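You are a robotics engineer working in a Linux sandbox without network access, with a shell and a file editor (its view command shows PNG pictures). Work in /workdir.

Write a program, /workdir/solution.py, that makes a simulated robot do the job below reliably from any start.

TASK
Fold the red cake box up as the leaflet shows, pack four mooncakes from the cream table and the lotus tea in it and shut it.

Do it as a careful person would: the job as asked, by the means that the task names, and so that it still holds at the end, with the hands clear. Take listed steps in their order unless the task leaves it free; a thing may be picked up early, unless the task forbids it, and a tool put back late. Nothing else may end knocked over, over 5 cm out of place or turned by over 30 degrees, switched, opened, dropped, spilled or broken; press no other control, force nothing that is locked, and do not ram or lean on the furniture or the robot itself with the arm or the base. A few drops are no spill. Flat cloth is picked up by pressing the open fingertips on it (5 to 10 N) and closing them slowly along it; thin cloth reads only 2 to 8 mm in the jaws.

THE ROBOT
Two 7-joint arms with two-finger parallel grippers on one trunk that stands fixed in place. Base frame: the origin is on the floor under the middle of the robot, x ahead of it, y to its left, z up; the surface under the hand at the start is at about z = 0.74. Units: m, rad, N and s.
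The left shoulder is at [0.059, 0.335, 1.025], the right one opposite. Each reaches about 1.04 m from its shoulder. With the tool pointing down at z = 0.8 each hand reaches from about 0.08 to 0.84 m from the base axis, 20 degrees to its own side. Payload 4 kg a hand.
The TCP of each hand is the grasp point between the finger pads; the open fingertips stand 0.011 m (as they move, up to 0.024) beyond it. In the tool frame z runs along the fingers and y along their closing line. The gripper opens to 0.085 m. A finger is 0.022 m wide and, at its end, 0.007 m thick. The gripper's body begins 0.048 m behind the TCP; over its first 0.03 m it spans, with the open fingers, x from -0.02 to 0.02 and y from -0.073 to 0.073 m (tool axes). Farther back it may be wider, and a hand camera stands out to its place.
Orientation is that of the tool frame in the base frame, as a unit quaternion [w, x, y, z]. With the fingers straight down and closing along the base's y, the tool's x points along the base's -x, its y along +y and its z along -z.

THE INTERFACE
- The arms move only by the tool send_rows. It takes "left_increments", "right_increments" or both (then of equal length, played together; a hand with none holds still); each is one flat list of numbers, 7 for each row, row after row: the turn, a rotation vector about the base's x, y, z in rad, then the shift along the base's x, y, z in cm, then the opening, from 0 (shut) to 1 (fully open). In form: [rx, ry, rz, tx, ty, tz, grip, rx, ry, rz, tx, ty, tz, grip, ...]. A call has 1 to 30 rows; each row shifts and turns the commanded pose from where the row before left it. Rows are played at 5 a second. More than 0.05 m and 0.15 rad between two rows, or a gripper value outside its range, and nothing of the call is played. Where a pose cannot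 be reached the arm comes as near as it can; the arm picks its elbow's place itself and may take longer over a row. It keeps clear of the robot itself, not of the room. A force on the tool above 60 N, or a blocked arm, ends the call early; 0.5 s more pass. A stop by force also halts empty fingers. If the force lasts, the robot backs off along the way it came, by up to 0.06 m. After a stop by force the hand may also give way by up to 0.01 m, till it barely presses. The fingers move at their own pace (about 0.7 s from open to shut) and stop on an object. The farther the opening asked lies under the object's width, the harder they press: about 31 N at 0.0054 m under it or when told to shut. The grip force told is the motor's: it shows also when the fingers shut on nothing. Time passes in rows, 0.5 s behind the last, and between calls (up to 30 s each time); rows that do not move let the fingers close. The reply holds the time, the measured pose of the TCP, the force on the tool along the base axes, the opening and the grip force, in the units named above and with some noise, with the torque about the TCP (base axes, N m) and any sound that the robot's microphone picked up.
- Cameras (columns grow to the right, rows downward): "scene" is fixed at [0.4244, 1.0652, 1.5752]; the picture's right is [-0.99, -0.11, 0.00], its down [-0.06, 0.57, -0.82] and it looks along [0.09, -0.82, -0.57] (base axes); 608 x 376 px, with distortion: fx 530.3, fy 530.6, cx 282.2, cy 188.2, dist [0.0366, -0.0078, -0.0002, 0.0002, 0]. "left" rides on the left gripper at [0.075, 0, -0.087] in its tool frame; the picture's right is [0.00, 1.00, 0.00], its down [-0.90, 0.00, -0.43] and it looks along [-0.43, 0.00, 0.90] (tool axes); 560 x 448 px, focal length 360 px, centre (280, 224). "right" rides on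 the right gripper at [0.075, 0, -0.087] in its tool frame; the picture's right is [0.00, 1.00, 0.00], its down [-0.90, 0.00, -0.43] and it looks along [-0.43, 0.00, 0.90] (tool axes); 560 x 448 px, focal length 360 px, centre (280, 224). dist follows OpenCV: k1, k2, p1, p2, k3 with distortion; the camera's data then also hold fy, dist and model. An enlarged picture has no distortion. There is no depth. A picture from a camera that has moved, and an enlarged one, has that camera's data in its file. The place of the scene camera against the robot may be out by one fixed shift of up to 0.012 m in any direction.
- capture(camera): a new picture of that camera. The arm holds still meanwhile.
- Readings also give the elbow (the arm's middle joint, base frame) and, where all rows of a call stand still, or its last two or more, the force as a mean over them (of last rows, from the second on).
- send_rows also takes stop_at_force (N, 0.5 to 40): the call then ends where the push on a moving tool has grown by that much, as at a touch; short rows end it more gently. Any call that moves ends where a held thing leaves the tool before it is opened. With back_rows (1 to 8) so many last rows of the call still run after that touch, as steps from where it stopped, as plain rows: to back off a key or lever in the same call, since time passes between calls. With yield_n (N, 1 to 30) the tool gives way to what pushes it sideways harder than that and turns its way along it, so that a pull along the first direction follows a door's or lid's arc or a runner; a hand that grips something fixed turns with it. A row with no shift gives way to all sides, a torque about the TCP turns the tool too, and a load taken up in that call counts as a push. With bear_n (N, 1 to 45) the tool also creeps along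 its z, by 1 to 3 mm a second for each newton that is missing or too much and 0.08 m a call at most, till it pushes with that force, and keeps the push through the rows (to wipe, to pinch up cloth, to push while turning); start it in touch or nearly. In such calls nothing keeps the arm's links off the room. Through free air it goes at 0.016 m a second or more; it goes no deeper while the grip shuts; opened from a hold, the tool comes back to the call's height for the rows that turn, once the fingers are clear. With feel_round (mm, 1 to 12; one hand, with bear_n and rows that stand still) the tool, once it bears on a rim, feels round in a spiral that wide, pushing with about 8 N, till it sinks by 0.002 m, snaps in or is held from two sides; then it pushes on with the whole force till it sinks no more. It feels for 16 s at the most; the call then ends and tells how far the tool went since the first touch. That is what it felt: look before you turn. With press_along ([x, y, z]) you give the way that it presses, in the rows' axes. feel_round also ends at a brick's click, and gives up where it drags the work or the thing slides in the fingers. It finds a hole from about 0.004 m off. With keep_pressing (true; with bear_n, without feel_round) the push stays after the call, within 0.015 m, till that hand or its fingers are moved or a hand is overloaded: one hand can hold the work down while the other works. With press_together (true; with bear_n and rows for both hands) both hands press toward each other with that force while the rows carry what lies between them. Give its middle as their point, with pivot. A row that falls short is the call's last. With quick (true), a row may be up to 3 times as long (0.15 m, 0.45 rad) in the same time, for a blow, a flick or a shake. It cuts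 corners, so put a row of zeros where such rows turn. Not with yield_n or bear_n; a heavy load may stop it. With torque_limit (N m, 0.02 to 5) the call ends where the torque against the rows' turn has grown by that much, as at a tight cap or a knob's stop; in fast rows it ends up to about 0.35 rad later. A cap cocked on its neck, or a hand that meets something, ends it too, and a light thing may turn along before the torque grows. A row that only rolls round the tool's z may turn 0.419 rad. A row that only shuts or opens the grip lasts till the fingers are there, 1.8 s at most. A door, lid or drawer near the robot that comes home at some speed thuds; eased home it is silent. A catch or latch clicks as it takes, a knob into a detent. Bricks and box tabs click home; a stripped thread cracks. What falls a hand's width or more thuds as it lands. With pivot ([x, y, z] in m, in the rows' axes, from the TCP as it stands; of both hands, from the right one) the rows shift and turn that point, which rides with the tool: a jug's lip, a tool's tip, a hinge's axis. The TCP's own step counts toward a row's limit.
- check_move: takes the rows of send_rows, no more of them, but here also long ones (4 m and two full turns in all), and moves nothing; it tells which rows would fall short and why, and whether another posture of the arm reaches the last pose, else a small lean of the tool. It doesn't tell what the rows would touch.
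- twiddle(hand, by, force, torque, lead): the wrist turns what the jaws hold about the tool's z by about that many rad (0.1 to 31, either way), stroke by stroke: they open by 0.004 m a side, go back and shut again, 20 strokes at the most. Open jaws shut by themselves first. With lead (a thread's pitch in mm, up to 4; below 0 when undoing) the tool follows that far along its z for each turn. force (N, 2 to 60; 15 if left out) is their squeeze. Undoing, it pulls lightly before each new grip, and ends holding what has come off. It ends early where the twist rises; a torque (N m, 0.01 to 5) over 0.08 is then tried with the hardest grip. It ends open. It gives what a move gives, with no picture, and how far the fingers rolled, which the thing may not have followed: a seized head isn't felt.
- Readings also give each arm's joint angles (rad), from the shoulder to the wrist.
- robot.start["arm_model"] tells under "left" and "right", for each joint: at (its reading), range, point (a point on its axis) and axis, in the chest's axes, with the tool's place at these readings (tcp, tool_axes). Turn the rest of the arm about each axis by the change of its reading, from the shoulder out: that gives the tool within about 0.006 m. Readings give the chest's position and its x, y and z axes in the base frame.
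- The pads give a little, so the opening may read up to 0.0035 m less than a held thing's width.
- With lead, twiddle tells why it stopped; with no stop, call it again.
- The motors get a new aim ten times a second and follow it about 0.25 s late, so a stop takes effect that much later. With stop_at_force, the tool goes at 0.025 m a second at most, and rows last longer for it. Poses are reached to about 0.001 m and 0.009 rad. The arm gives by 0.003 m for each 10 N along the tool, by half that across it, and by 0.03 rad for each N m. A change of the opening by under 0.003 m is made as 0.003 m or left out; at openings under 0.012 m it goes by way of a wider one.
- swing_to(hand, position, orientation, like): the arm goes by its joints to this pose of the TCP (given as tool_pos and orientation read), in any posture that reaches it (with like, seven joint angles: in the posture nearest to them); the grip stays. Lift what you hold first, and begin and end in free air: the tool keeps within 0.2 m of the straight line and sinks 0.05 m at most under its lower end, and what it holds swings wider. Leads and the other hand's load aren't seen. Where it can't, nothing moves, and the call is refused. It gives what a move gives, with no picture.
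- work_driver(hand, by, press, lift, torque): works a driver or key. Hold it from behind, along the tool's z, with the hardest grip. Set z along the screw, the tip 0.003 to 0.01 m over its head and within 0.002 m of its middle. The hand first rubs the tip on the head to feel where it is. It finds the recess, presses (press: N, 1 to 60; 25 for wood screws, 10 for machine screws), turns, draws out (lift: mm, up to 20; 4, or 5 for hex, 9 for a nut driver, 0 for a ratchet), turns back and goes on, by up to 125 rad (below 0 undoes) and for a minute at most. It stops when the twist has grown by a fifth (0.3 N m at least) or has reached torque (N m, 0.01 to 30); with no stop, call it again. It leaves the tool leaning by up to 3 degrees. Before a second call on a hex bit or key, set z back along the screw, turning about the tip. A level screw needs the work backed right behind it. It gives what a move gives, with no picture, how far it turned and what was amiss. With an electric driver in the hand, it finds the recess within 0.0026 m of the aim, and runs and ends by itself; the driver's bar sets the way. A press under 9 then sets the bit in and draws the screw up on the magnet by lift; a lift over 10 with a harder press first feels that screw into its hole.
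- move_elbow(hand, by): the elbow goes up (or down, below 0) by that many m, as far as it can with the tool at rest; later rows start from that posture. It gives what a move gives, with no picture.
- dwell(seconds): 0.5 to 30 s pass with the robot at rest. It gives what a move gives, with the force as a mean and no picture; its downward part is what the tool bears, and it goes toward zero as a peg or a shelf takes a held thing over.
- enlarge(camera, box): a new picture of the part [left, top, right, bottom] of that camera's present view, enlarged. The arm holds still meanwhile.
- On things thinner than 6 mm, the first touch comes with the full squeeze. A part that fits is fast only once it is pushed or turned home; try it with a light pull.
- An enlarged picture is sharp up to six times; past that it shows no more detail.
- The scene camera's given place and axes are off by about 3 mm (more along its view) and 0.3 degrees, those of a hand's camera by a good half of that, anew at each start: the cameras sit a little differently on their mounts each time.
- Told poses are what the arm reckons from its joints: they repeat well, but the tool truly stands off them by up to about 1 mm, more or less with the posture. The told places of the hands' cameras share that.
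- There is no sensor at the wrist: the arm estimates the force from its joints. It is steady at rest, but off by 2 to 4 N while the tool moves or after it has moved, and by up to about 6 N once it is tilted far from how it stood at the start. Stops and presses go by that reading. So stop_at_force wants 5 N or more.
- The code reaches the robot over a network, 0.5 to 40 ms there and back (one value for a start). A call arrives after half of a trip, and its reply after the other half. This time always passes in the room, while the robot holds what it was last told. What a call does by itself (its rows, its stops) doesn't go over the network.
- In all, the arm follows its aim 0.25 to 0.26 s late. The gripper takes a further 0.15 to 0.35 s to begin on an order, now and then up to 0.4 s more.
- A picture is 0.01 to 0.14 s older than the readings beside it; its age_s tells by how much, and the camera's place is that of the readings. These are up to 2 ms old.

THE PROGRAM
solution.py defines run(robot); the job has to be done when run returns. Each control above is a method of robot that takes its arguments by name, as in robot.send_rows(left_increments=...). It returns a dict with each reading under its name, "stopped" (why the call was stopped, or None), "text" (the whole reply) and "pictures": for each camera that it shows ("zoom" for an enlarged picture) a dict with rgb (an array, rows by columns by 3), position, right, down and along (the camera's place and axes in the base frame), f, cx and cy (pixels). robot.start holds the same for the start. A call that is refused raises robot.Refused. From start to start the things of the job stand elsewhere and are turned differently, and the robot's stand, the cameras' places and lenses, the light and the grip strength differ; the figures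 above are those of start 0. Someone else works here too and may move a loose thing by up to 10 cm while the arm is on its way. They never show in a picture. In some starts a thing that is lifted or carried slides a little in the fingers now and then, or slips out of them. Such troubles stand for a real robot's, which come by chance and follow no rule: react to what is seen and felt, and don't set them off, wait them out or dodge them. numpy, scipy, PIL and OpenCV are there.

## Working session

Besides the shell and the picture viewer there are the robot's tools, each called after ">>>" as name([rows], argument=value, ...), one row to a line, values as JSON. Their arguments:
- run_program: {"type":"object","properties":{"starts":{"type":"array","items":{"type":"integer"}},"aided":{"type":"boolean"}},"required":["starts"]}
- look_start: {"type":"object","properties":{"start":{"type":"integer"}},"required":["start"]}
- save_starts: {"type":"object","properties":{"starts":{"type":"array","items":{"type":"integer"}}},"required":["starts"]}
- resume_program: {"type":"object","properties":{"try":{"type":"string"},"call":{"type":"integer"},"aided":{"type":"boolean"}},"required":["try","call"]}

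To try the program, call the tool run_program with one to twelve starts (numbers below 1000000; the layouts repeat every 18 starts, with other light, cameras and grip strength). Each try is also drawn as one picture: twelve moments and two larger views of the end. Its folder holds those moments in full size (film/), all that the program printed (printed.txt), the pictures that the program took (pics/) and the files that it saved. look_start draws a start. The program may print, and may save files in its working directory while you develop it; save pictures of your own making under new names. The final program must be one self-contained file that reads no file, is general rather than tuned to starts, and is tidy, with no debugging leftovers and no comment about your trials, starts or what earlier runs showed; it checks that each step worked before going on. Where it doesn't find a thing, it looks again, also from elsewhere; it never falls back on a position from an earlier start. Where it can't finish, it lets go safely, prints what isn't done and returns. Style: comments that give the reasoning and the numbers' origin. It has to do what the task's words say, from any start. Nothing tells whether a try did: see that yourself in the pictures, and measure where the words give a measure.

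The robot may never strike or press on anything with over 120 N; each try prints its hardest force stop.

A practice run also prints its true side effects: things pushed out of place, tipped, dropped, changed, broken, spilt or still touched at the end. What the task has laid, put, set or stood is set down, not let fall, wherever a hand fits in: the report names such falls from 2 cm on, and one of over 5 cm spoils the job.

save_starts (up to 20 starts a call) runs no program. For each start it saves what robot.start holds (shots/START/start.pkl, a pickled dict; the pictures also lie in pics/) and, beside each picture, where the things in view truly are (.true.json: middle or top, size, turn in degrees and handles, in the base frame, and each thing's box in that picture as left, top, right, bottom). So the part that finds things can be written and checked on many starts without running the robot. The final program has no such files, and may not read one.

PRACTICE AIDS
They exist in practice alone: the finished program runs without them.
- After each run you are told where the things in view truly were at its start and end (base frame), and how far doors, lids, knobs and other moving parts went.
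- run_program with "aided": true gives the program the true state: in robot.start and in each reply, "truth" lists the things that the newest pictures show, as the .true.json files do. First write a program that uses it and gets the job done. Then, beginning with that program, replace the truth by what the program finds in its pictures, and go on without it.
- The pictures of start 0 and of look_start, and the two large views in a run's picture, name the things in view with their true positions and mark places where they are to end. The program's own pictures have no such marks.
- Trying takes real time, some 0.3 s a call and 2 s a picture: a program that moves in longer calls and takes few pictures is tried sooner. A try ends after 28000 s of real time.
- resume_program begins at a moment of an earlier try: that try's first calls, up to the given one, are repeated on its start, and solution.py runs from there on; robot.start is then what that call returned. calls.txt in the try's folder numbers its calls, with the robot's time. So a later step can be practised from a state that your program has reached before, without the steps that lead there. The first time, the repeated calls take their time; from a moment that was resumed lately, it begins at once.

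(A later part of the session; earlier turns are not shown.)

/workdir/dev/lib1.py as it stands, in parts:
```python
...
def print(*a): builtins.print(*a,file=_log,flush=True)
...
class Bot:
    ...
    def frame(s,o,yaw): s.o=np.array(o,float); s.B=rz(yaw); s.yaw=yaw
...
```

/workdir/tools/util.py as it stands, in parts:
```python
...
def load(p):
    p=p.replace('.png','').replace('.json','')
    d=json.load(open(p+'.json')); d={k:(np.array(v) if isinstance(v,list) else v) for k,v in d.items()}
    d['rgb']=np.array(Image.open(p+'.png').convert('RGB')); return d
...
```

View /workdir/view/a.png

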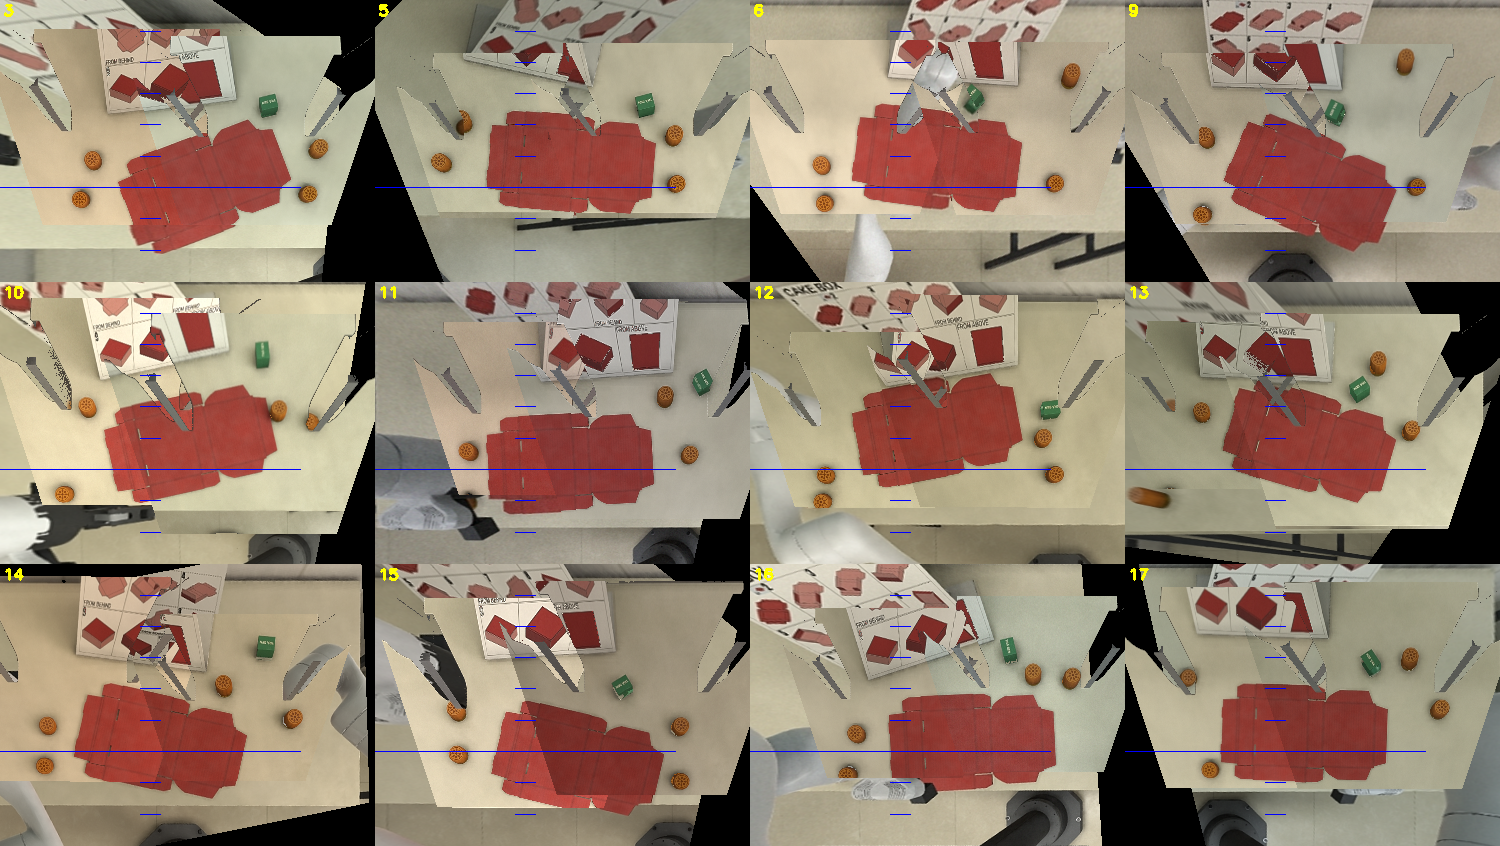

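```bash
mkdir -p /workdir/src && cd /workdir && cat > src/10_base.py <<'E'
"""Fold the red cake box, pack four mooncakes and the lotus tea, and shut it.

Lengths are in mm, angles in degrees, forces in N. Most poses are given in the box's frame: the
origin lies on the table under the middle of the box's floor, +Y points to the front wall, -Y to
the lid and +X to the "far" side wall. The blank is first slid round till these axes are the
robot's, so that each hand always meets each crease in the same way.
"""
import re
from collections import namedtuple

import cv2
import numpy as np
from scipy.spatial.transform import Rotation

TABLE = 740.0                                  # height of the table top, from the task's text
HANDS = ("left", "right")
SIDE = {"left": 1, "right": -1}                # on which side of the robot (+-y) a hand belongs
OTHER = {"left": "right", "right": "left"}
UP = np.array([0.0, 0.0, 1.0])


class Trouble(Exception):
    """A step did not go as it should; the message says how."""


def vec(*values):
    return np.array(values, float)


def sin(degrees):
    return np.sin(np.radians(degrees))


def cos(degrees):
    return np.cos(np.radians(degrees))


def bearing(v):
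    return np.degrees(np.arctan2(v[1], v[0]))


def wrap(degrees):
    return (degrees + 180) % 360 - 180


def turn(axis, degrees):
    return Rotation.from_rotvec(np.radians(degrees) * np.asarray(axis, float)).as_matrix()


def spin(degrees):
    """Rotation about the vertical."""
    c, s = cos(degrees), sin(degrees)
    return np.array([[c, -s, 0], [s, c, 0], [0, 0, 1]])


class Frame:
    """A place on the table and a heading, against the robot's base."""

    def __init__(self, x=0.0, y=0.0, heading=0.0):
        self.place = vec(x, y, heading)
        self.origin, self.heading, self.axes = vec(x, y, TABLE), heading, spin(heading)

    def to_base(self, points):
        return np.asarray(points, float) @ self.axes.T + self.origin

    def from_base(self, points):
        return (np.asarray(points, float) - self.origin) @ self.axes


E
cat > src/20_card.py <<'E'
# ------------------------------------------------------------------------------------------------
# The card. All its measures are taken from pictures of the flat blank.

CARD = 3.0                    # thickness; each crease turns about the middle of it
HALF_X, HALF_Y = 106.5, 86.5  # from the middle of the floor to its creases
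WALL = 48.0                   # crease to crease, front and back wall
WALL_TOP = 6.8                # the strip between the front wall and the inner wall
LID = 163.0

# A panel hangs on its parent by a crease through `hinge` and extends `length` along `out`. Its
# outline is in (along the crease, out from it) and begins and ends on the crease.
Panel = namedtuple("Panel", "parent hinge out length outline")


def panel(parent, hinge, out, outline):
    outline = np.array(outline, float)
    return Panel(parent, vec(*hinge, CARD / 2), vec(*out, 0), outline[:, 1].max(), outline)


def both_ways(half):
    return half + [(-s, d) for s, d in half[::-1]]


def make_panels():
    panels = {
        "front wall": panel("floor", (0, HALF_Y), (0, 1), both_ways([(108, 0), (108, WALL)])),
        "wall top": panel("front wall", (0, HALF_Y + WALL), (0, 1),
                          both_ways([(104, 0), (104, WALL_TOP)])),
        "inner wall": panel("wall top", (0, HALF_Y + WALL + WALL_TOP), (0, 1),
                            both_ways([(103.5, 0), (101, 45.2)])),
        "back wall": panel("floor", (0, -HALF_Y), (0, -1), both_ways([(108, 0), (108, WALL)])),
        "lid": panel("back wall", (0, -HALF_Y - WALL), (0, -1), both_ways([(102, 0), (102, LID)])),
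        "flap": panel("lid", (0, -HALF_Y - WALL - LID), (0, -1), both_ways([(97.5, 0), (86, 40)])),
    }
    wing = [(3.5, 0), (6, 8), (11, 15), (20, 24), (34, 33), (51, 40.5), (141, 40.5), (156, 0)]
    for name, sx in (("far", 1), ("near", -1)):
        panels[name + " side"] = panel("floor", (sx * HALF_X, 0), (sx, 0),
                                       both_ways([(84.5, 0), (84.5, 47)]))
        panels[name + " wing"] = panel("lid", (sx * 102, -HALF_Y - WALL), (sx, 0),
                                       [(sx * s, d) for s, d in wing])
        for end, sy, length in (("front", 1, 59.5), ("back", -1, 54.5)):
            ear = [(2.5, 0), (2.5, length), (35.5, length), (45.5, length - 20), (45.5, 0)]
            panels[f"{name} {end} ear"] = panel(name + " side", (sx * HALF_X, sy * 83), (0, sy),
                                                [(sx * sy * s, d) for s, d in ear])
    return panels


PANELS = make_panels()
FLOOR = np.array([(HALF_X, HALF_Y), (HALF_X, -HALF_Y), (-HALF_X, -HALF_Y), (-HALF_X, HALF_Y)])


def card_shape(angles):
    """Middle surface and inner normal of each panel, in the box's frame, with the creases folded
    by `angles`."""
    placed = {"floor": (np.eye(3), np.zeros(3))}
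    shape = {"floor": (np.c_[FLOOR, np.full(4, CARD / 2)], UP)}
    for name, p in PANELS.items():
        along = np.cross(p.out, UP)
        fold = turn(along, angles.get(name, 0))
        axes, shift = placed[p.parent]
        axes, shift = placed[name] = axes @ fold, shift + axes @ (p.hinge - fold @ p.hinge)
        flat = p.hinge + np.outer(p.outline[:, 0], along) + np.outer(p.outline[:, 1], p.out)
        shape[name] = flat @ axes.T + shift, axes[:, 2]
    return shape


E
cat > src/30_sight.py <<'E'
# ------------------------------------------------------------------------------------------------
# Seeing. There is no depth, so things are found by drawing their known shapes into a picture and
# shifting them till they cover their own colour best.

def ramp(value, low, high):
    return np.clip((value - low) / (high - low), 0, 1)


def climb(score, start, steps, halvings):
    """Pattern search for the highest score, with steps that are halved as it closes in."""
    best, top = np.array(start, float), score(start)
    for k in range(halvings + 1):
        moves = [sign * row for row in np.diag(steps) / 2 ** k for sign in (1, -1)]
        for _ in range(12):
            before = top
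            for move in moves:
                value = score(best + move)
                if value > top:
                    best, top = best + move, value
            if top == before:
                break
    return best, top


class View:
    """One picture of a hand's camera. `white` is the table's colour in that camera and `offset`
    how far the camera sits off its told place, along the picture's right and down."""

    def __init__(self, picture, white=None, offset=(0, 0)):
        self.axes = np.array([picture["right"], picture["down"], picture["along"]], float)
        self.eye = np.array(picture["position"]) * 1000 + np.array(offset) @ self.axes[:2]
        self.f, self.centre = picture["f"], vec(picture["cx"], picture["cy"]) - 0.5
        rgb = cv2.GaussianBlur(picture["rgb"].astype(np.float32), (0, 0), 0.7)
        if white is None:
            green = rgb[..., 1]
            white = np.median(rgb[green >= np.percentile(green, 60)], axis=0)
        self.white = white
        r, g, b = np.moveaxis(rgb * (white.mean() / white).astype(np.float32), -1, 0)
        self.grey = g
        # Colour ratios do not depend on the light's strength. Against a grey table the card has
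        # red 0.5 and yellow 0, a cake red 0.25 and yellow 0.3, and the tea red -0.35.
        red, yellow = (r - g) / (r + g + 10), (g - b) / (g + b + 10)
        self.card = ramp(red, 0.12, 0.32) * (1 - ramp(yellow, 0.06, 0.16))
        self.colour = {"cake": ramp(red, 0.03, 0.11) * ramp(yellow, 0.08, 0.18),
                       "tea": ramp(-red, 0.07, 0.2)}
        # The grippers are black and may hide anything, so such pixels count neither way.
        self.clear = ramp(np.maximum(r, g), 0.18 * white.mean(), 0.3 * white.mean())

    def pixels(self, points):
        p = (points - self.eye) @ self.axes.T
        return self.centre + self.f * p[..., :2] / np.maximum(p[..., 2:], 20)

    def ground(self, pixel, height):
        """The point at this height over the table that is seen at the pixel."""
        ray = np.r_[(np.asarray(pixel) - self.centre) / self.f, 1] @ self.axes
        return self.eye + ray * (TABLE + height - self.eye[2]) / min(ray[2], -0.05)

    def evidence(self, share):
        return (share - (1 - share) * self.clear).astype(np.float32)

    def paint(self, canvas, points, value):
        corners = np.round(self.pixels(points) * 16).astype(np.int32)
        cv2.fillPoly(canvas, [corners], value, cv2.LINE_8, 4)

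    def draw_card(self, shape, frame):
        """Where the card should look red: the faces turned to the camera, less the cut edges that
        point up, which are brown. These edges show an ear against the red floor behind it."""
        canvas = np.zeros(self.grey.shape, np.uint8)
        edges = []
        for name, (points, normal) in shape.items():
            points, normal = frame.to_base(points), frame.axes @ normal
            skin = normal * CARD / 2 * np.sign(normal @ (self.eye - points[0]))
            self.paint(canvas, points + skin, 1)
            if abs(normal[2]) < 0.8 and name.endswith(("side", "ear", "wing", "flap")):
                middle = points[:, 2].mean()
                for a, b in zip(points, points[1:]):
                    if min(a[2], b[2]) > middle and abs(a[2] - b[2]) < np.linalg.norm(a - b) / 2:
                        edges.append(np.array([a + skin, b + skin, b - skin, a - skin]))
        for edge in edges:
            self.paint(canvas, edge, 0)
        return canvas


def covered(evidence, canvas):
    return cv2.mean(evidence, canvas)[0] * cv2.countNonZero(canvas)


class CardFit:
    """Fits the card's place and the angles of its creases to some views."""

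    def __init__(self, views, hidden=()):
        self.views, self.hidden = views, hidden
        self.evidence = [cv2.GaussianBlur(v.evidence(v.card), (0, 0), 0.8) for v in views]

    def shape(self, angles):
        return {name: s for name, s in card_shape(angles).items() if name not in self.hidden}

    def score(self, shape, frame):
        return sum(covered(e, v.draw_card(shape, frame)) for v, e in zip(self.views, self.evidence))

    def place(self, frame, angles, step=16):
        shape = self.shape(angles)
        # One degree moves the card's outline by about 3 mm.
        best, _ = climb(lambda p: self.score(shape, Frame(*p)), frame.place,
                        [step, step, step / 3], int(np.log2(step / 0.25)))
        return Frame(*best)

    def search(self):
        """The flat blank, wherever it lies: its area's middle is 68 mm from the floor's."""
        view = max(self.views, key=lambda v: v.card.sum())
        count, _, stats, middles = cv2.connectedComponentsWithStats(np.uint8(view.card > 0.5))
        if count < 2:
            raise Trouble("no red card in sight")
        middle = view.ground(middles[1 + np.argmax(stats[1:, cv2.CC_STAT_AREA])], CARD)
        shape = self.shape({})
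        guesses = [vec(*(middle + spin(a) @ vec(0, 68, 0))[:2], a) for a in range(-180, 180, 20)]
        fits = [climb(lambda p: self.score(shape, Frame(*p)), g, [40, 40, 10], 1) for g in guesses]
        return self.place(Frame(*max(fits, key=lambda fit: fit[1])[0]), {})

    def angle(self, frame, angles, name, low, high):
        def score(angle):
            return self.score(self.shape({**angles, name: angle}), frame)
        rough = max(np.arange(low, high + 1, 3), key=score)
        return float(max(rough + np.arange(-2, 2.1, 0.5), key=score))

    def quality(self, frame, angles):
        """The share of the drawn card that is red indeed, and how many pixels tell."""
        shape = self.shape(angles)
        red = told = 0
        for view in self.views:
            canvas = view.draw_card(shape, frame)
            card = np.maximum(view.card, np.maximum(*view.colour.values()))
            red += covered(card, canvas)
            told += covered(np.maximum(card, view.clear), canvas)
        return red / max(told, 1), told


def table_edge(views):
    """x of the table's front edge, or None. It runs across the robot's front, and is the farthest
    sharp line that crosses the whole of a view."""
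    xs, ys = np.arange(220.0, 520.0), np.arange(-600.0, 600.0, 4)
    grid = np.stack([*np.meshgrid(xs, ys, indexing="ij"), np.full((len(xs), len(ys)), TABLE)], -1)
    steps = []
    for view in views:
        uv = view.pixels(grid).astype(np.float32)
        free = view.clear * (1 - cv2.dilate(view.card, np.ones((9, 9))))
        grey, free = (cv2.remap(np.float32(image), uv[..., 0], uv[..., 1], cv2.INTER_LINEAR)
                      for image in (np.log(view.grey + 5), free))
        step = grey[3:] - grey[:-3]
        steps.append(np.ma.array(step, mask=np.minimum(free[3:], free[:-3]) < 0.95))
    step = np.ma.concatenate(steps, axis=1)
    strength = np.abs(np.ma.median(step, axis=1).filled(0)) * (step.count(axis=1) > 60)
    lines = np.flatnonzero(strength > 0.025)      # grain and soft shadows stay under 0.01
    if len(lines) == 0:
        return None
    first = max(lines[-1] - 4, 0)
    return xs[first + np.argmax(strength[first:lines[-1] + 1])] + 1.5


# What is packed, as measured in pictures: cakes 52 across and 27 high, the tea 50 x 40 x 28. Each
# way that a thing can lie is (length, width, height); the first is the usual one.
POSTURES = {"cake": [(52, 52, 27), (52, 27, 52)], "tea": [(50, 40, 28), (50, 28, 40), (40, 28, 50)]}
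Item = namedtuple("Item", "kind at heading size match")


def corners(kind, size):
    if kind == "tea":
        unit = [(x, y, z) for x in (-1, 1) for y in (-1, 1) for z in (-1, 1)]
    else:
        ring = [(cos(a), sin(a)) for a in range(0, 360, 20)]
        flat = size == POSTURES["cake"][0]
        unit = [(c, s, k) if flat else (c, k, s) for c, s in ring for k in (-1, 1)]
    return (np.array(unit) + UP) * size / 2


def fit_item(view, kind, blob, floor):
    """The place, heading and posture in which the thing's outline fits the blob best."""
    evidence = cv2.GaussianBlur(view.evidence(blob), (0, 0), 1.0)
    middle = np.argwhere(blob > 0.5).mean(axis=0)[::-1]

    def outline(points, place):
        canvas = np.zeros(blob.shape, np.uint8)
        uv = view.pixels(Frame(*place).to_base(points + UP * floor))
        cv2.fillConvexPoly(canvas, cv2.convexHull(np.int32(np.round(uv * 16))), 1, cv2.LINE_8, 4)
        return canvas

    fits = []
    for size in POSTURES[kind]:
        points, at = corners(kind, size), view.ground(middle, floor + size[2] / 2)[:2]

        def score(place):
            return covered(evidence, outline(points, place))
        start = max((vec(*at, a) for a in range(0, 180, 15)), key=score)
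        place, top = climb(score, start, [4, 4, 8], 3)
        # An odd posture has to fit clearly better, as shade or glare may eat into a blob.
        fits.append((top / blob.sum() - 0.08 * (size != POSTURES[kind][0]), place, size))
    match, place, size = max(fits, key=lambda fit: fit[0])
    return Item(kind, place[:2], place[2], size, match)


def find_items(view, floor_at=lambda point: 0):
    """Cakes and tea in a view. `floor_at` tells how high over the table a thing there stands."""
    items = []
    for kind, share in view.colour.items():
        # Opening removes the card's thin brown edges; the hull fills print, pattern and glare.
        mask = cv2.morphologyEx(np.uint8(share > 0.5), cv2.MORPH_CLOSE, np.ones((3, 3)))
        mask = cv2.morphologyEx(mask, cv2.MORPH_OPEN, np.ones((4, 4)))
        for contour in cv2.findContours(mask, cv2.RETR_EXTERNAL, cv2.CHAIN_APPROX_SIMPLE)[0]:
            hull = cv2.convexHull(contour)
            at = view.ground(hull[:, 0].mean(axis=0), 14)
            area = cv2.contourArea(hull) * (np.linalg.norm(at - view.eye) / view.f) ** 2
            # From above either thing covers about 2100 mm2. Beyond the hands' reach stand
            # other tables, whose things are not ours.
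            if 900 < area < 4200 and 250 < at[0] < 1020 and abs(at[1]) < 650:
                blob = cv2.fillConvexPoly(np.zeros(mask.shape, np.float32), hull, 1)
                item = fit_item(view, kind, blob, floor_at(at))
                if item.match > 0.4:
                    items.append(item)
    return items


E
cat > /tmp/t1.py <<'E'
import sys,glob,json,time,pickle
sys.path.insert(0,'/workdir/tools'); from util import load
exec(''.join(open(f).read() for f in sorted(glob.glob('/workdir/src/[123]0*.py'))))
np.set_printoptions(precision=1,suppress=True,linewidth=200)
def truth(k):
    T={}
    for f in glob.glob(f'/workdir/shots/{k}/pics/*.true.json'):
        for t in json.load(open(f))['things']:
            if t['name'] in('mooncake','lotus tea','red cake box'): T[(t['name'],*t['centre'])]=t
    return list(T.values())
for k in range(9):
    fs=sorted(glob.glob(f'/workdir/runs/043_start{k}/pics/*.png'))[3:]
    V=[]; W={}
    for f in fs:
        h=f.split('_')[-1][:-4]; v=View(load(f),W.get(h)); W[h]=v.white; V.append(v)
    T=truth(k); B=[t for t in T if t['name']=='red cake box'][0]; tp=vec(B['centre'][0]*1000,B['centre'][1]*1000,wrap(B['yaw']-180))
    t0=time.time(); F=CardFit(V[:2]); fr=F.search(); t1=time.time()
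    print(k,'edge',table_edge(V[:2]),'search',fr.place-tp,'q %.2f %d'%F.quality(fr,{}),'%.1fs'%(t1-t0),*[CardFit([v]).place(fr,{},4).place-tp for v in V[4:]])
    s=''
    for i,v in enumerate(V[:4]):
        for it in find_items(v):
            t=min(T,key=lambda t:np.linalg.norm(np.array(t['centre'][:2])*1000-it.at)); e=it.at-np.array(t['centre'][:2])*1000
            s+=' %d%s(%.0f,%.0f%s|%.2f%s)'%(i,it.kind[0],*e,',%.0f'%((it.heading-t['yaw']+90)%180-90) if it.kind=='tea' else '',it.match,'' if it.size==POSTURES[it.kind][0] else ' ODD')
    print('   ',s,'%.1fs'%(time.time()-t1))
E
python3 /tmp/t1.py
```

```text
0 edge 318.5 search [0.1 0.6 0. ] q 0.98 122915 0.9s [-3.6 -0.7 -0.3] [ 0.6  1.3 -0.6] [-0.9 -1.9  0. ] [-2.9 -1.4  0. ]
     0c(-1,1|0.72) 0c(-0,1|0.77) 0t(-1,-2,10|0.86) 1c(2,3|0.81) 1c(1,4|0.82) 1t(3,3,3|0.87) 3c(2,2|0.86) 3t(2,3,-1|0.90) 0.3s
1 edge 315.5 search [-2.9  3.7  1. ] q 0.98 119675 0.9s [-3.9  3.2  0.3] [-0.9  2.   0.3] [2.4 0.5 0.6] [-2.4  2.7  0.5]
     0c(-3,5|0.84) 0c(-4,4|0.88) 1c(4,1|0.74) 1c(3,1|0.76) 1t(3,3,1|0.81) 3c(3,1|0.81) 3t(2,1,1|0.88) 0.3s
2 edge 319.5 search [-0.6  1.8 -0. ] q 0.98 120867 0.9s [-0.6  1.8 -0.7] [-0.1  1.8 -0.8] [ 2.1  0.8 -0. ] [ 0.6 -0.2 -0.7]
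     0c(1,4|0.80) 0c(0,4|0.86) 1c(-1,2|0.80) 1c(0,2|0.80) 1t(-1,2,10|0.82) 3t(1,2,1|0.85) 0.2s
3 edge 319.5 search [-1.7 -0.2 -0.3] q 0.98 117830 0.7s [-0.7 -2.7 -0.8] [-2.2  0.8  0.2] [-1.9  2.6 -0.7] [ 1.6  1.8 -0.3]
     0c(2,-1|0.81) 0c(1,-0|0.83) 1c(1,4|0.77) 1c(1,3|0.80) 1t(1,3,-5|0.82) 3c(-2,2|0.92) 3t(2,1,2|0.86) 0.2s
4 edge 368.5 search [ 0.6  2.  -0.7] q 0.96 110059 0.8s [-0.4  2.5 -0.2] [-1.7  2.3 -0.3]
     0c(9,0|0.81) 0c(6,-2|0.89) 0c(5,4|0.82) 0c(3,4|0.85) 1c(0,4|0.74) 1c(-0,4|0.77) 1t(2,3,-7|0.80) 2c(6,-6|0.87) 2c(5,4|0.86) 3c(3,5|0.80) 3c(3,5|0.84) 3t(4,3,-2|0.83) 0.3s
5 edge 419.5 search [0.  1.2 0.1] q 0.96 100813 0.8s [ 1.   1.2 -0.2] [-0.2  0.2  0.4] [0.5 2.5 0.4] [1.3 1.2 0.8]
     0c(0,3|0.78) 0c(1,3|0.80) 1c(2,1|0.81) 1c(2,2|0.82) 1t(3,1,-2|0.85) 2c(3,3|0.84) 3c(1,1|0.86) 3t(2,1,0|0.88) 0.2s
6 edge 367.5 search [-2.4  2.  -0.3] q 0.95 98445 0.7s [-2.4  1.5 -0.5] [-2.1  1.  -0. ] [ 3.4  2.8 -0.1] [ 1.1 -0.2 -0. ]
     0c(-1,3|0.77) 0c(-0,3|0.81) 0t(2,2,0|0.44) 1c(2,3|0.72) 1c(0,2|0.80) 1t(3,3,0|0.81) 2t(-1,-1,-3|0.88) 3c(2,2|0.79) 3t(2,2,-4|0.85) 0.3s
7 edge 417.5 search [-2.7  2.   1. ] q 0.94 93422 0.8s [-2.4  0.7  0.2] [0.6 2.5 1. ] [ 1.3 -0.3  0.5] [ 1.6 -0.5  1. ]
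     0c(0,3|0.73) 0c(-2,2|0.75) 0t(4,-0,-11|0.80) 1c(3,1|0.71) 1c(1,2|0.76) 1t(1,1,8|0.78) 2c(0,1|0.80) 2t(2,-5,0|0.80) 3c(5,2|0.80) 3c(0,2|0.91) 3t(6,2,4|0.83) 0.3s
8 edge 321.5 search [-0.7  1.1 -0.3] q 0.98 117551 0.8s [-0.7  2.1 -0.3] [-2.7  0.6  0. ] [ 0.  -2.4 -0.2] [ 0.8 -0.4  0. ]
     0c(3,2|0.79) 0c(2,0|0.83) 1c(2,2|0.78) 1c(2,1|0.78) 1t(2,3,-2|0.85) 3c(-4,1|0.93) 3t(-2,0,-1|0.94) 0.2s
```

```bash
cd /workdir; ls; ls src dev tools runs | head -100; cat src/10_base.py src/20_card.py
```

```text
dev
pics
runs
shots
solution.py
src
start0
tools
view
dev:
crease.py
e1.py
e2.py
e3.py
e4.py
kin.py
lib0.py
lib1.py
p1.py
p2.py
p3.py
s1.py
s2.py
s3.py
s4.py
s5.py
s6.py
s7.py
s8.py
s9.py
survey.py

runs:
002_start14
003_start17
004_start17
005_start17
006_start17
007_start17
008_start17
009_start17
010_start17
011_start17
012_start17
013_start0
014_start0
015_start0
016_start17
017_start17
018_start17
019_start11
020_start11
021_start11
022_start11
023_start11
024_start11
025_start11
026_start11
027_start11
028_start11
029_start11
030_start11
031_start11
032_start11
033_start11
034_start11
035_start11
036_start11
037_start11
038_start11
039_start11
040_start11
041_start11
042_start11
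043_start0
043_start1
043_start2
043_start3
043_start4
043_start5
043_start6
043_start7
043_start8

src:
10_base.py
20_card.py
30_sight.py

tools:
log.sh
montage.py
tops.py
util.py
"""Fold the red cake box, pack four mooncakes and the lotus tea, and shut it.

Lengths are in mm, angles in degrees, forces in N. Most poses are given in the box's frame: the
origin lies on the table under the middle of the box's floor, +Y points to the front wall, -Y to
the lid and +X to the "far" side wall. The blank is first slid round till these axes are the
robot's, so that each hand always meets each crease in the same way.
"""
import re
from collections import namedtuple

import cv2
import numpy as np
from scipy.spatial.transform import Rotation

TABLE = 740.0                                  # height of the table top, from the task's text
HANDS = ("left", "right")
SIDE = {"left": 1, "right": -1}                # on which side of the robot (+-y) a hand belongs
OTHER = {"left": "right", "right": "left"}
UP = np.array([0.0, 0.0, 1.0])


class Trouble(Exception):
    """A step did not go as it should; the message says how."""


def vec(*values):
    return np.array(values, float)


def sin(degrees):
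    return np.sin(np.radians(degrees))


def cos(degrees):
    return np.cos(np.radians(degrees))


def bearing(v):
    return np.degrees(np.arctan2(v[1], v[0]))


def wrap(degrees):
    return (degrees + 180) % 360 - 180


def turn(axis, degrees):
    return Rotation.from_rotvec(np.radians(degrees) * np.asarray(axis, float)).as_matrix()


def spin(degrees):
    """Rotation about the vertical."""
    c, s = cos(degrees), sin(degrees)
    return np.array([[c, -s, 0], [s, c, 0], [0, 0, 1]])


class Frame:
    """A place on the table and a heading, against the robot's base."""

    def __init__(self, x=0.0, y=0.0, heading=0.0):
        self.place = vec(x, y, heading)
        self.origin, self.heading, self.axes = vec(x, y, TABLE), heading, spin(heading)

    def to_base(self, points):
        return np.asarray(points, float) @ self.axes.T + self.origin

    def from_base(self, points):
        return (np.asarray(points, float) - self.origin) @ self.axes


# ------------------------------------------------------------------------------------------------
# The card. All its measures are taken from pictures of the flat blank.

CARD = 3.0                    # thickness; each crease turns about the middle of it
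HALF_X, HALF_Y = 106.5, 86.5  # from the middle of the floor to its creases
WALL = 48.0                   # crease to crease, front and back wall
WALL_TOP = 6.8                # the strip between the front wall and the inner wall
LID = 163.0

# A panel hangs on its parent by a crease through `hinge` and extends `length` along `out`. Its
# outline is in (along the crease, out from it) and begins and ends on the crease.
Panel = namedtuple("Panel", "parent hinge out length outline")


def panel(parent, hinge, out, outline):
    outline = np.array(outline, float)
    return Panel(parent, vec(*hinge, CARD / 2), vec(*out, 0), outline[:, 1].max(), outline)


def both_ways(half):
    return half + [(-s, d) for s, d in half[::-1]]


def make_panels():
    panels = {
        "front wall": panel("floor", (0, HALF_Y), (0, 1), both_ways([(108, 0), (108, WALL)])),
        "wall top": panel("front wall", (0, HALF_Y + WALL), (0, 1),
                          both_ways([(104, 0), (104, WALL_TOP)])),
        "inner wall": panel("wall top", (0, HALF_Y + WALL + WALL_TOP), (0, 1),
                            both_ways([(103.5, 0), (101, 45.2)])),
        "back wall": panel("floor", (0, -HALF_Y), (0, -1), both_ways([(108, 0), (108, WALL)])),
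        "lid": panel("back wall", (0, -HALF_Y - WALL), (0, -1), both_ways([(102, 0), (102, LID)])),
        "flap": panel("lid", (0, -HALF_Y - WALL - LID), (0, -1), both_ways([(97.5, 0), (86, 40)])),
    }
    wing = [(3.5, 0), (6, 8), (11, 15), (20, 24), (34, 33), (51, 40.5), (141, 40.5), (156, 0)]
    for name, sx in (("far", 1), ("near", -1)):
        panels[name + " side"] = panel("floor", (sx * HALF_X, 0), (sx, 0),
                                       both_ways([(84.5, 0), (84.5, 47)]))
        panels[name + " wing"] = panel("lid", (sx * 102, -HALF_Y - WALL), (sx, 0),
                                       [(sx * s, d) for s, d in wing])
        for end, sy, length in (("front", 1, 59.5), ("back", -1, 54.5)):
            ear = [(2.5, 0), (2.5, length), (35.5, length), (45.5, length - 20), (45.5, 0)]
            panels[f"{name} {end} ear"] = panel(name + " side", (sx * HALF_X, sy * 83), (0, sy),
                                                [(sx * sy * s, d) for s, d in ear])
    return panels


PANELS = make_panels()
FLOOR = np.array([(HALF_X, HALF_Y), (HALF_X, -HALF_Y), (-HALF_X, -HALF_Y), (-HALF_X, HALF_Y)])


def card_shape(angles):
    """Middle surface and inner normal of each panel, in the box's frame, with the creases folded
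    by `angles`."""
    placed = {"floor": (np.eye(3), np.zeros(3))}
    shape = {"floor": (np.c_[FLOOR, np.full(4, CARD / 2)], UP)}
    for name, p in PANELS.items():
        along = np.cross(p.out, UP)
        fold = turn(along, angles.get(name, 0))
        axes, shift = placed[p.parent]
        axes, shift = placed[name] = axes @ fold, shift + axes @ (p.hinge - fold @ p.hinge)
        flat = p.hinge + np.outer(p.outline[:, 0], along) + np.outer(p.outline[:, 1], p.out)
        shape[name] = flat @ axes.T + shift, axes[:, 2]
    return shape
```

```bash
cd /workdir; cat src/30_sight.py; cat /tmp/t1.py
```

```text
# ------------------------------------------------------------------------------------------------
# Seeing. There is no depth, so things are found by drawing their known shapes into a picture and
# shifting them till they cover their own colour best.

def ramp(value, low, high):
    return np.clip((value - low) / (high - low), 0, 1)


def climb(score, start, steps, halvings):
    """Pattern search for the highest score, with steps that are halved as it closes in."""
    best, top = np.array(start, float), score(start)
    for k in range(halvings + 1):
        moves = [sign * row for row in np.diag(steps) / 2 ** k for sign in (1, -1)]
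        for _ in range(12):
            before = top
            for move in moves:
                value = score(best + move)
                if value > top:
                    best, top = best + move, value
            if top == before:
                break
    return best, top


class View:
    """One picture of a hand's camera. `white` is the table's colour in that camera and `offset`
    how far the camera sits off its told place, along the picture's right and down."""

    def __init__(self, picture, white=None, offset=(0, 0)):
        self.axes = np.array([picture["right"], picture["down"], picture["along"]], float)
        self.eye = np.array(picture["position"]) * 1000 + np.array(offset) @ self.axes[:2]
        self.f, self.centre = picture["f"], vec(picture["cx"], picture["cy"]) - 0.5
        rgb = cv2.GaussianBlur(picture["rgb"].astype(np.float32), (0, 0), 0.7)
        if white is None:
            green = rgb[..., 1]
            white = np.median(rgb[green >= np.percentile(green, 60)], axis=0)
        self.white = white
        r, g, b = np.moveaxis(rgb * (white.mean() / white).astype(np.float32), -1, 0)
        self.grey = g
        # Colour ratios do not depend on the light's strength. Against a grey table the card has
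        # red 0.5 and yellow 0, a cake red 0.25 and yellow 0.3, and the tea red -0.35.
        red, yellow = (r - g) / (r + g + 10), (g - b) / (g + b + 10)
        self.card = ramp(red, 0.12, 0.32) * (1 - ramp(yellow, 0.06, 0.16))
        self.colour = {"cake": ramp(red, 0.03, 0.11) * ramp(yellow, 0.08, 0.18),
                       "tea": ramp(-red, 0.07, 0.2)}
        # The grippers are black and may hide anything, so such pixels count neither way.
        self.clear = ramp(np.maximum(r, g), 0.18 * white.mean(), 0.3 * white.mean())

    def pixels(self, points):
        p = (points - self.eye) @ self.axes.T
        return self.centre + self.f * p[..., :2] / np.maximum(p[..., 2:], 20)

    def ground(self, pixel, height):
        """The point at this height over the table that is seen at the pixel."""
        ray = np.r_[(np.asarray(pixel) - self.centre) / self.f, 1] @ self.axes
        return self.eye + ray * (TABLE + height - self.eye[2]) / min(ray[2], -0.05)

    def evidence(self, share):
        return (share - (1 - share) * self.clear).astype(np.float32)

    def paint(self, canvas, points, value):
        corners = np.round(self.pixels(points) * 16).astype(np.int32)
        cv2.fillPoly(canvas, [corners], value, cv2.LINE_8, 4)

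    def draw_card(self, shape, frame):
        """Where the card should look red: the faces turned to the camera, less the cut edges that
        point up, which are brown. These edges show an ear against the red floor behind it."""
        canvas = np.zeros(self.grey.shape, np.uint8)
        edges = []
        for name, (points, normal) in shape.items():
            points, normal = frame.to_base(points), frame.axes @ normal
            skin = normal * CARD / 2 * np.sign(normal @ (self.eye - points[0]))
            self.paint(canvas, points + skin, 1)
            if abs(normal[2]) < 0.8 and name.endswith(("side", "ear", "wing", "flap")):
                middle = points[:, 2].mean()
                    if min(a[2], b[2]) > middle and abs(a[2] - b[2]) < np.linalg.norm(a - b) / 2:
                        edges.append(np.array([a + skin, b + skin, b - skin, a - skin]))
        for edge in edges:
            self.paint(canvas, edge, 0)
        return canvas


def covered(evidence, canvas):
    return cv2.mean(evidence, canvas)[0] * cv2.countNonZero(canvas)


class CardFit:
    """Fits the card's place and the angles of its creases to some views."""

    def __init__(self, views, hidden=()):
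        self.views, self.hidden = views, hidden
        self.evidence = [cv2.GaussianBlur(v.evidence(v.card), (0, 0), 0.8) for v in views]

    def shape(self, angles):
        return {name: s for name, s in card_shape(angles).items() if name not in self.hidden}

    def score(self, shape, frame):
        return sum(covered(e, v.draw_card(shape, frame)) for v, e in zip(self.views, self.evidence))

    def place(self, frame, angles, step=16):
        shape = self.shape(angles)
        # One degree moves the card's outline by about 3 mm.
        best, _ = climb(lambda p: self.score(shape, Frame(*p)), frame.place,
                        [step, step, step / 3], int(np.log2(step / 0.25)))
        return Frame(*best)

    def search(self):
        """The flat blank, wherever it lies: its area's middle is 68 mm from the floor's."""
        view = max(self.views, key=lambda v: v.card.sum())
        count, _, stats, middles = cv2.connectedComponentsWithStats(np.uint8(view.card > 0.5))
        if count < 2:
            raise Trouble("no red card in sight")
        middle = view.ground(middles[1 + np.argmax(stats[1:, cv2.CC_STAT_AREA])], CARD)
        shape = self.shape({})
        guesses = [vec(*(middle + spin(a) @ vec(0, 68, 0))[:2], a) for a in range(-180, 180, 20)]
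        fits = [climb(lambda p: self.score(shape, Frame(*p)), g, [40, 40, 10], 1) for g in guesses]
        return self.place(Frame(*max(fits, key=lambda fit: fit[1])[0]), {})

    def angle(self, frame, angles, name, low, high):
        def score(angle):
            return self.score(self.shape({**angles, name: angle}), frame)
        rough = max(np.arange(low, high + 1, 3), key=score)
        return float(max(rough + np.arange(-2, 2.1, 0.5), key=score))

    def quality(self, frame, angles):
        """The share of the drawn card that is red indeed, and how many pixels tell."""
        shape = self.shape(angles)
        red = told = 0
        for view in self.views:
            canvas = view.draw_card(shape, frame)
            card = np.maximum(view.card, np.maximum(*view.colour.values()))
            red += covered(card, canvas)
            told += covered(np.maximum(card, view.clear), canvas)
        return red / max(told, 1), told


def table_edge(views):
    """x of the table's front edge, or None. It runs across the robot's front, and is the farthest
    sharp line that crosses the whole of a view."""
    xs, ys = np.arange(220.0, 520.0), np.arange(-600.0, 600.0, 4)
    grid = np.stack([*np.meshgrid(xs, ys, indexing="ij"), np.full((len(xs), len(ys)), TABLE)], -1)
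    steps = []
    for view in views:
        uv = view.pixels(grid).astype(np.float32)
        free = view.clear * (1 - cv2.dilate(view.card, np.ones((9, 9))))
        grey, free = (cv2.remap(np.float32(image), uv[..., 0], uv[..., 1], cv2.INTER_LINEAR)
                      for image in (np.log(view.grey + 5), free))
        step = grey[3:] - grey[:-3]
        steps.append(np.ma.array(step, mask=np.minimum(free[3:], free[:-3]) < 0.95))
    step = np.ma.concatenate(steps, axis=1)
    strength = np.abs(np.ma.median(step, axis=1).filled(0)) * (step.count(axis=1) > 60)
    lines = np.flatnonzero(strength > 0.025)      # grain and soft shadows stay under 0.01
    if len(lines) == 0:
        return None
    first = max(lines[-1] - 4, 0)
    return xs[first + np.argmax(strength[first:lines[-1] + 1])] + 1.5


# What is packed, as measured in pictures: cakes 52 across and 27 high, the tea 50 x 40 x 28. Each
# way that a thing can lie is (length, width, height); the first is the usual one.
POSTURES = {"cake": [(52, 52, 27), (52, 27, 52)], "tea": [(50, 40, 28), (50, 28, 40), (40, 28, 50)]}
Item = namedtuple("Item", "kind at heading size match")


def corners(kind, size):
    if kind == "tea":
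        unit = [(x, y, z) for x in (-1, 1) for y in (-1, 1) for z in (-1, 1)]
    else:
        ring = [(cos(a), sin(a)) for a in range(0, 360, 20)]
        flat = size == POSTURES["cake"][0]
        unit = [(c, s, k) if flat else (c, k, s) for c, s in ring for k in (-1, 1)]
    return (np.array(unit) + UP) * size / 2


def fit_item(view, kind, blob, floor):
    """The place, heading and posture in which the thing's outline fits the blob best."""
    evidence = cv2.GaussianBlur(view.evidence(blob), (0, 0), 1.0)
    middle = np.argwhere(blob > 0.5).mean(axis=0)[::-1]

    def outline(points, place):
        canvas = np.zeros(blob.shape, np.uint8)
        uv = view.pixels(Frame(*place).to_base(points + UP * floor))
        cv2.fillConvexPoly(canvas, cv2.convexHull(np.int32(np.round(uv * 16))), 1, cv2.LINE_8, 4)
        return canvas

    fits = []
    for size in POSTURES[kind]:
        points, at = corners(kind, size), view.ground(middle, floor + size[2] / 2)[:2]

        def score(place):
            return covered(evidence, outline(points, place))
        start = max((vec(*at, a) for a in range(0, 180, 15)), key=score)
        place, top = climb(score, start, [4, 4, 8], 3)
        # An odd posture has to fit clearly better, as shade or glare may eat into a blob.
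        fits.append((top / blob.sum() - 0.08 * (size != POSTURES[kind][0]), place, size))
    match, place, size = max(fits, key=lambda fit: fit[0])
    return Item(kind, place[:2], place[2], size, match)


def find_items(view, floor_at=lambda point: 0):
    """Cakes and tea in a view. `floor_at` tells how high over the table a thing there stands."""
    items = []
    for kind, share in view.colour.items():
        # Opening removes the card's thin brown edges; the hull fills print, pattern and glare.
        mask = cv2.morphologyEx(np.uint8(share > 0.5), cv2.MORPH_CLOSE, np.ones((3, 3)))
        mask = cv2.morphologyEx(mask, cv2.MORPH_OPEN, np.ones((4, 4)))
        for contour in cv2.findContours(mask, cv2.RETR_EXTERNAL, cv2.CHAIN_APPROX_SIMPLE)[0]:
            hull = cv2.convexHull(contour)
            at = view.ground(hull[:, 0].mean(axis=0), 14)
            area = cv2.contourArea(hull) * (np.linalg.norm(at - view.eye) / view.f) ** 2
            # From above either thing covers about 2100 mm2. Beyond the hands' reach stand
            # other tables, whose things are not ours.
            if 900 < area < 4200 and 250 < at[0] < 1020 and abs(at[1]) < 650:
                blob = cv2.fillConvexPoly(np.zeros(mask.shape, np.float32), hull, 1)
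                item = fit_item(view, kind, blob, floor_at(at))
                if item.match > 0.4:
                    items.append(item)
    return items


import sys,glob,json,time,pickle
sys.path.insert(0,'/workdir/tools'); from util import load
exec(''.join(open(f).read() for f in sorted(glob.glob('/workdir/src/[123]0*.py'))))
np.set_printoptions(precision=1,suppress=True,linewidth=200)
def truth(k):
    T={}
    for f in glob.glob(f'/workdir/shots/{k}/pics/*.true.json'):
        for t in json.load(open(f))['things']:
            if t['name'] in('mooncake','lotus tea','red cake box'): T[(t['name'],*t['centre'])]=t
    return list(T.values())
for k in range(9):
    fs=sorted(glob.glob(f'/workdir/runs/043_start{k}/pics/*.png'))[3:]
    V=[]; W={}
    for f in fs:
        h=f.split('_')[-1][:-4]; v=View(load(f),W.get(h)); W[h]=v.white; V.append(v)
    T=truth(k); B=[t for t in T if t['name']=='red cake box'][0]; tp=vec(B['centre'][0]*1000,B['centre'][1]*1000,wrap(B['yaw']-180))
    t0=time.time(); F=CardFit(V[:2]); fr=F.search(); t1=time.time()
    print(k,'edge',table_edge(V[:2]),'search',fr.place-tp,'q %.2f %d'%F.quality(fr,{}),'%.1fs'%(t1-t0),*[CardFit([v]).place(fr,{},4).place-tp for v in V[4:]])
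    s=''
    for i,v in enumerate(V[:4]):
        for it in find_items(v):
            t=min(T,key=lambda t:np.linalg.norm(np.array(t['centre'][:2])*1000-it.at)); e=it.at-np.array(t['centre'][:2])*1000
            s+=' %d%s(%.0f,%.0f%s|%.2f%s)'%(i,it.kind[0],*e,',%.0f'%((it.heading-t['yaw']+90)%180-90) if it.kind=='tea' else '',it.match,'' if it.size==POSTURES[it.kind][0] else ' ODD')
    print('   ',s,'%.1fs'%(time.time()-t1))
```

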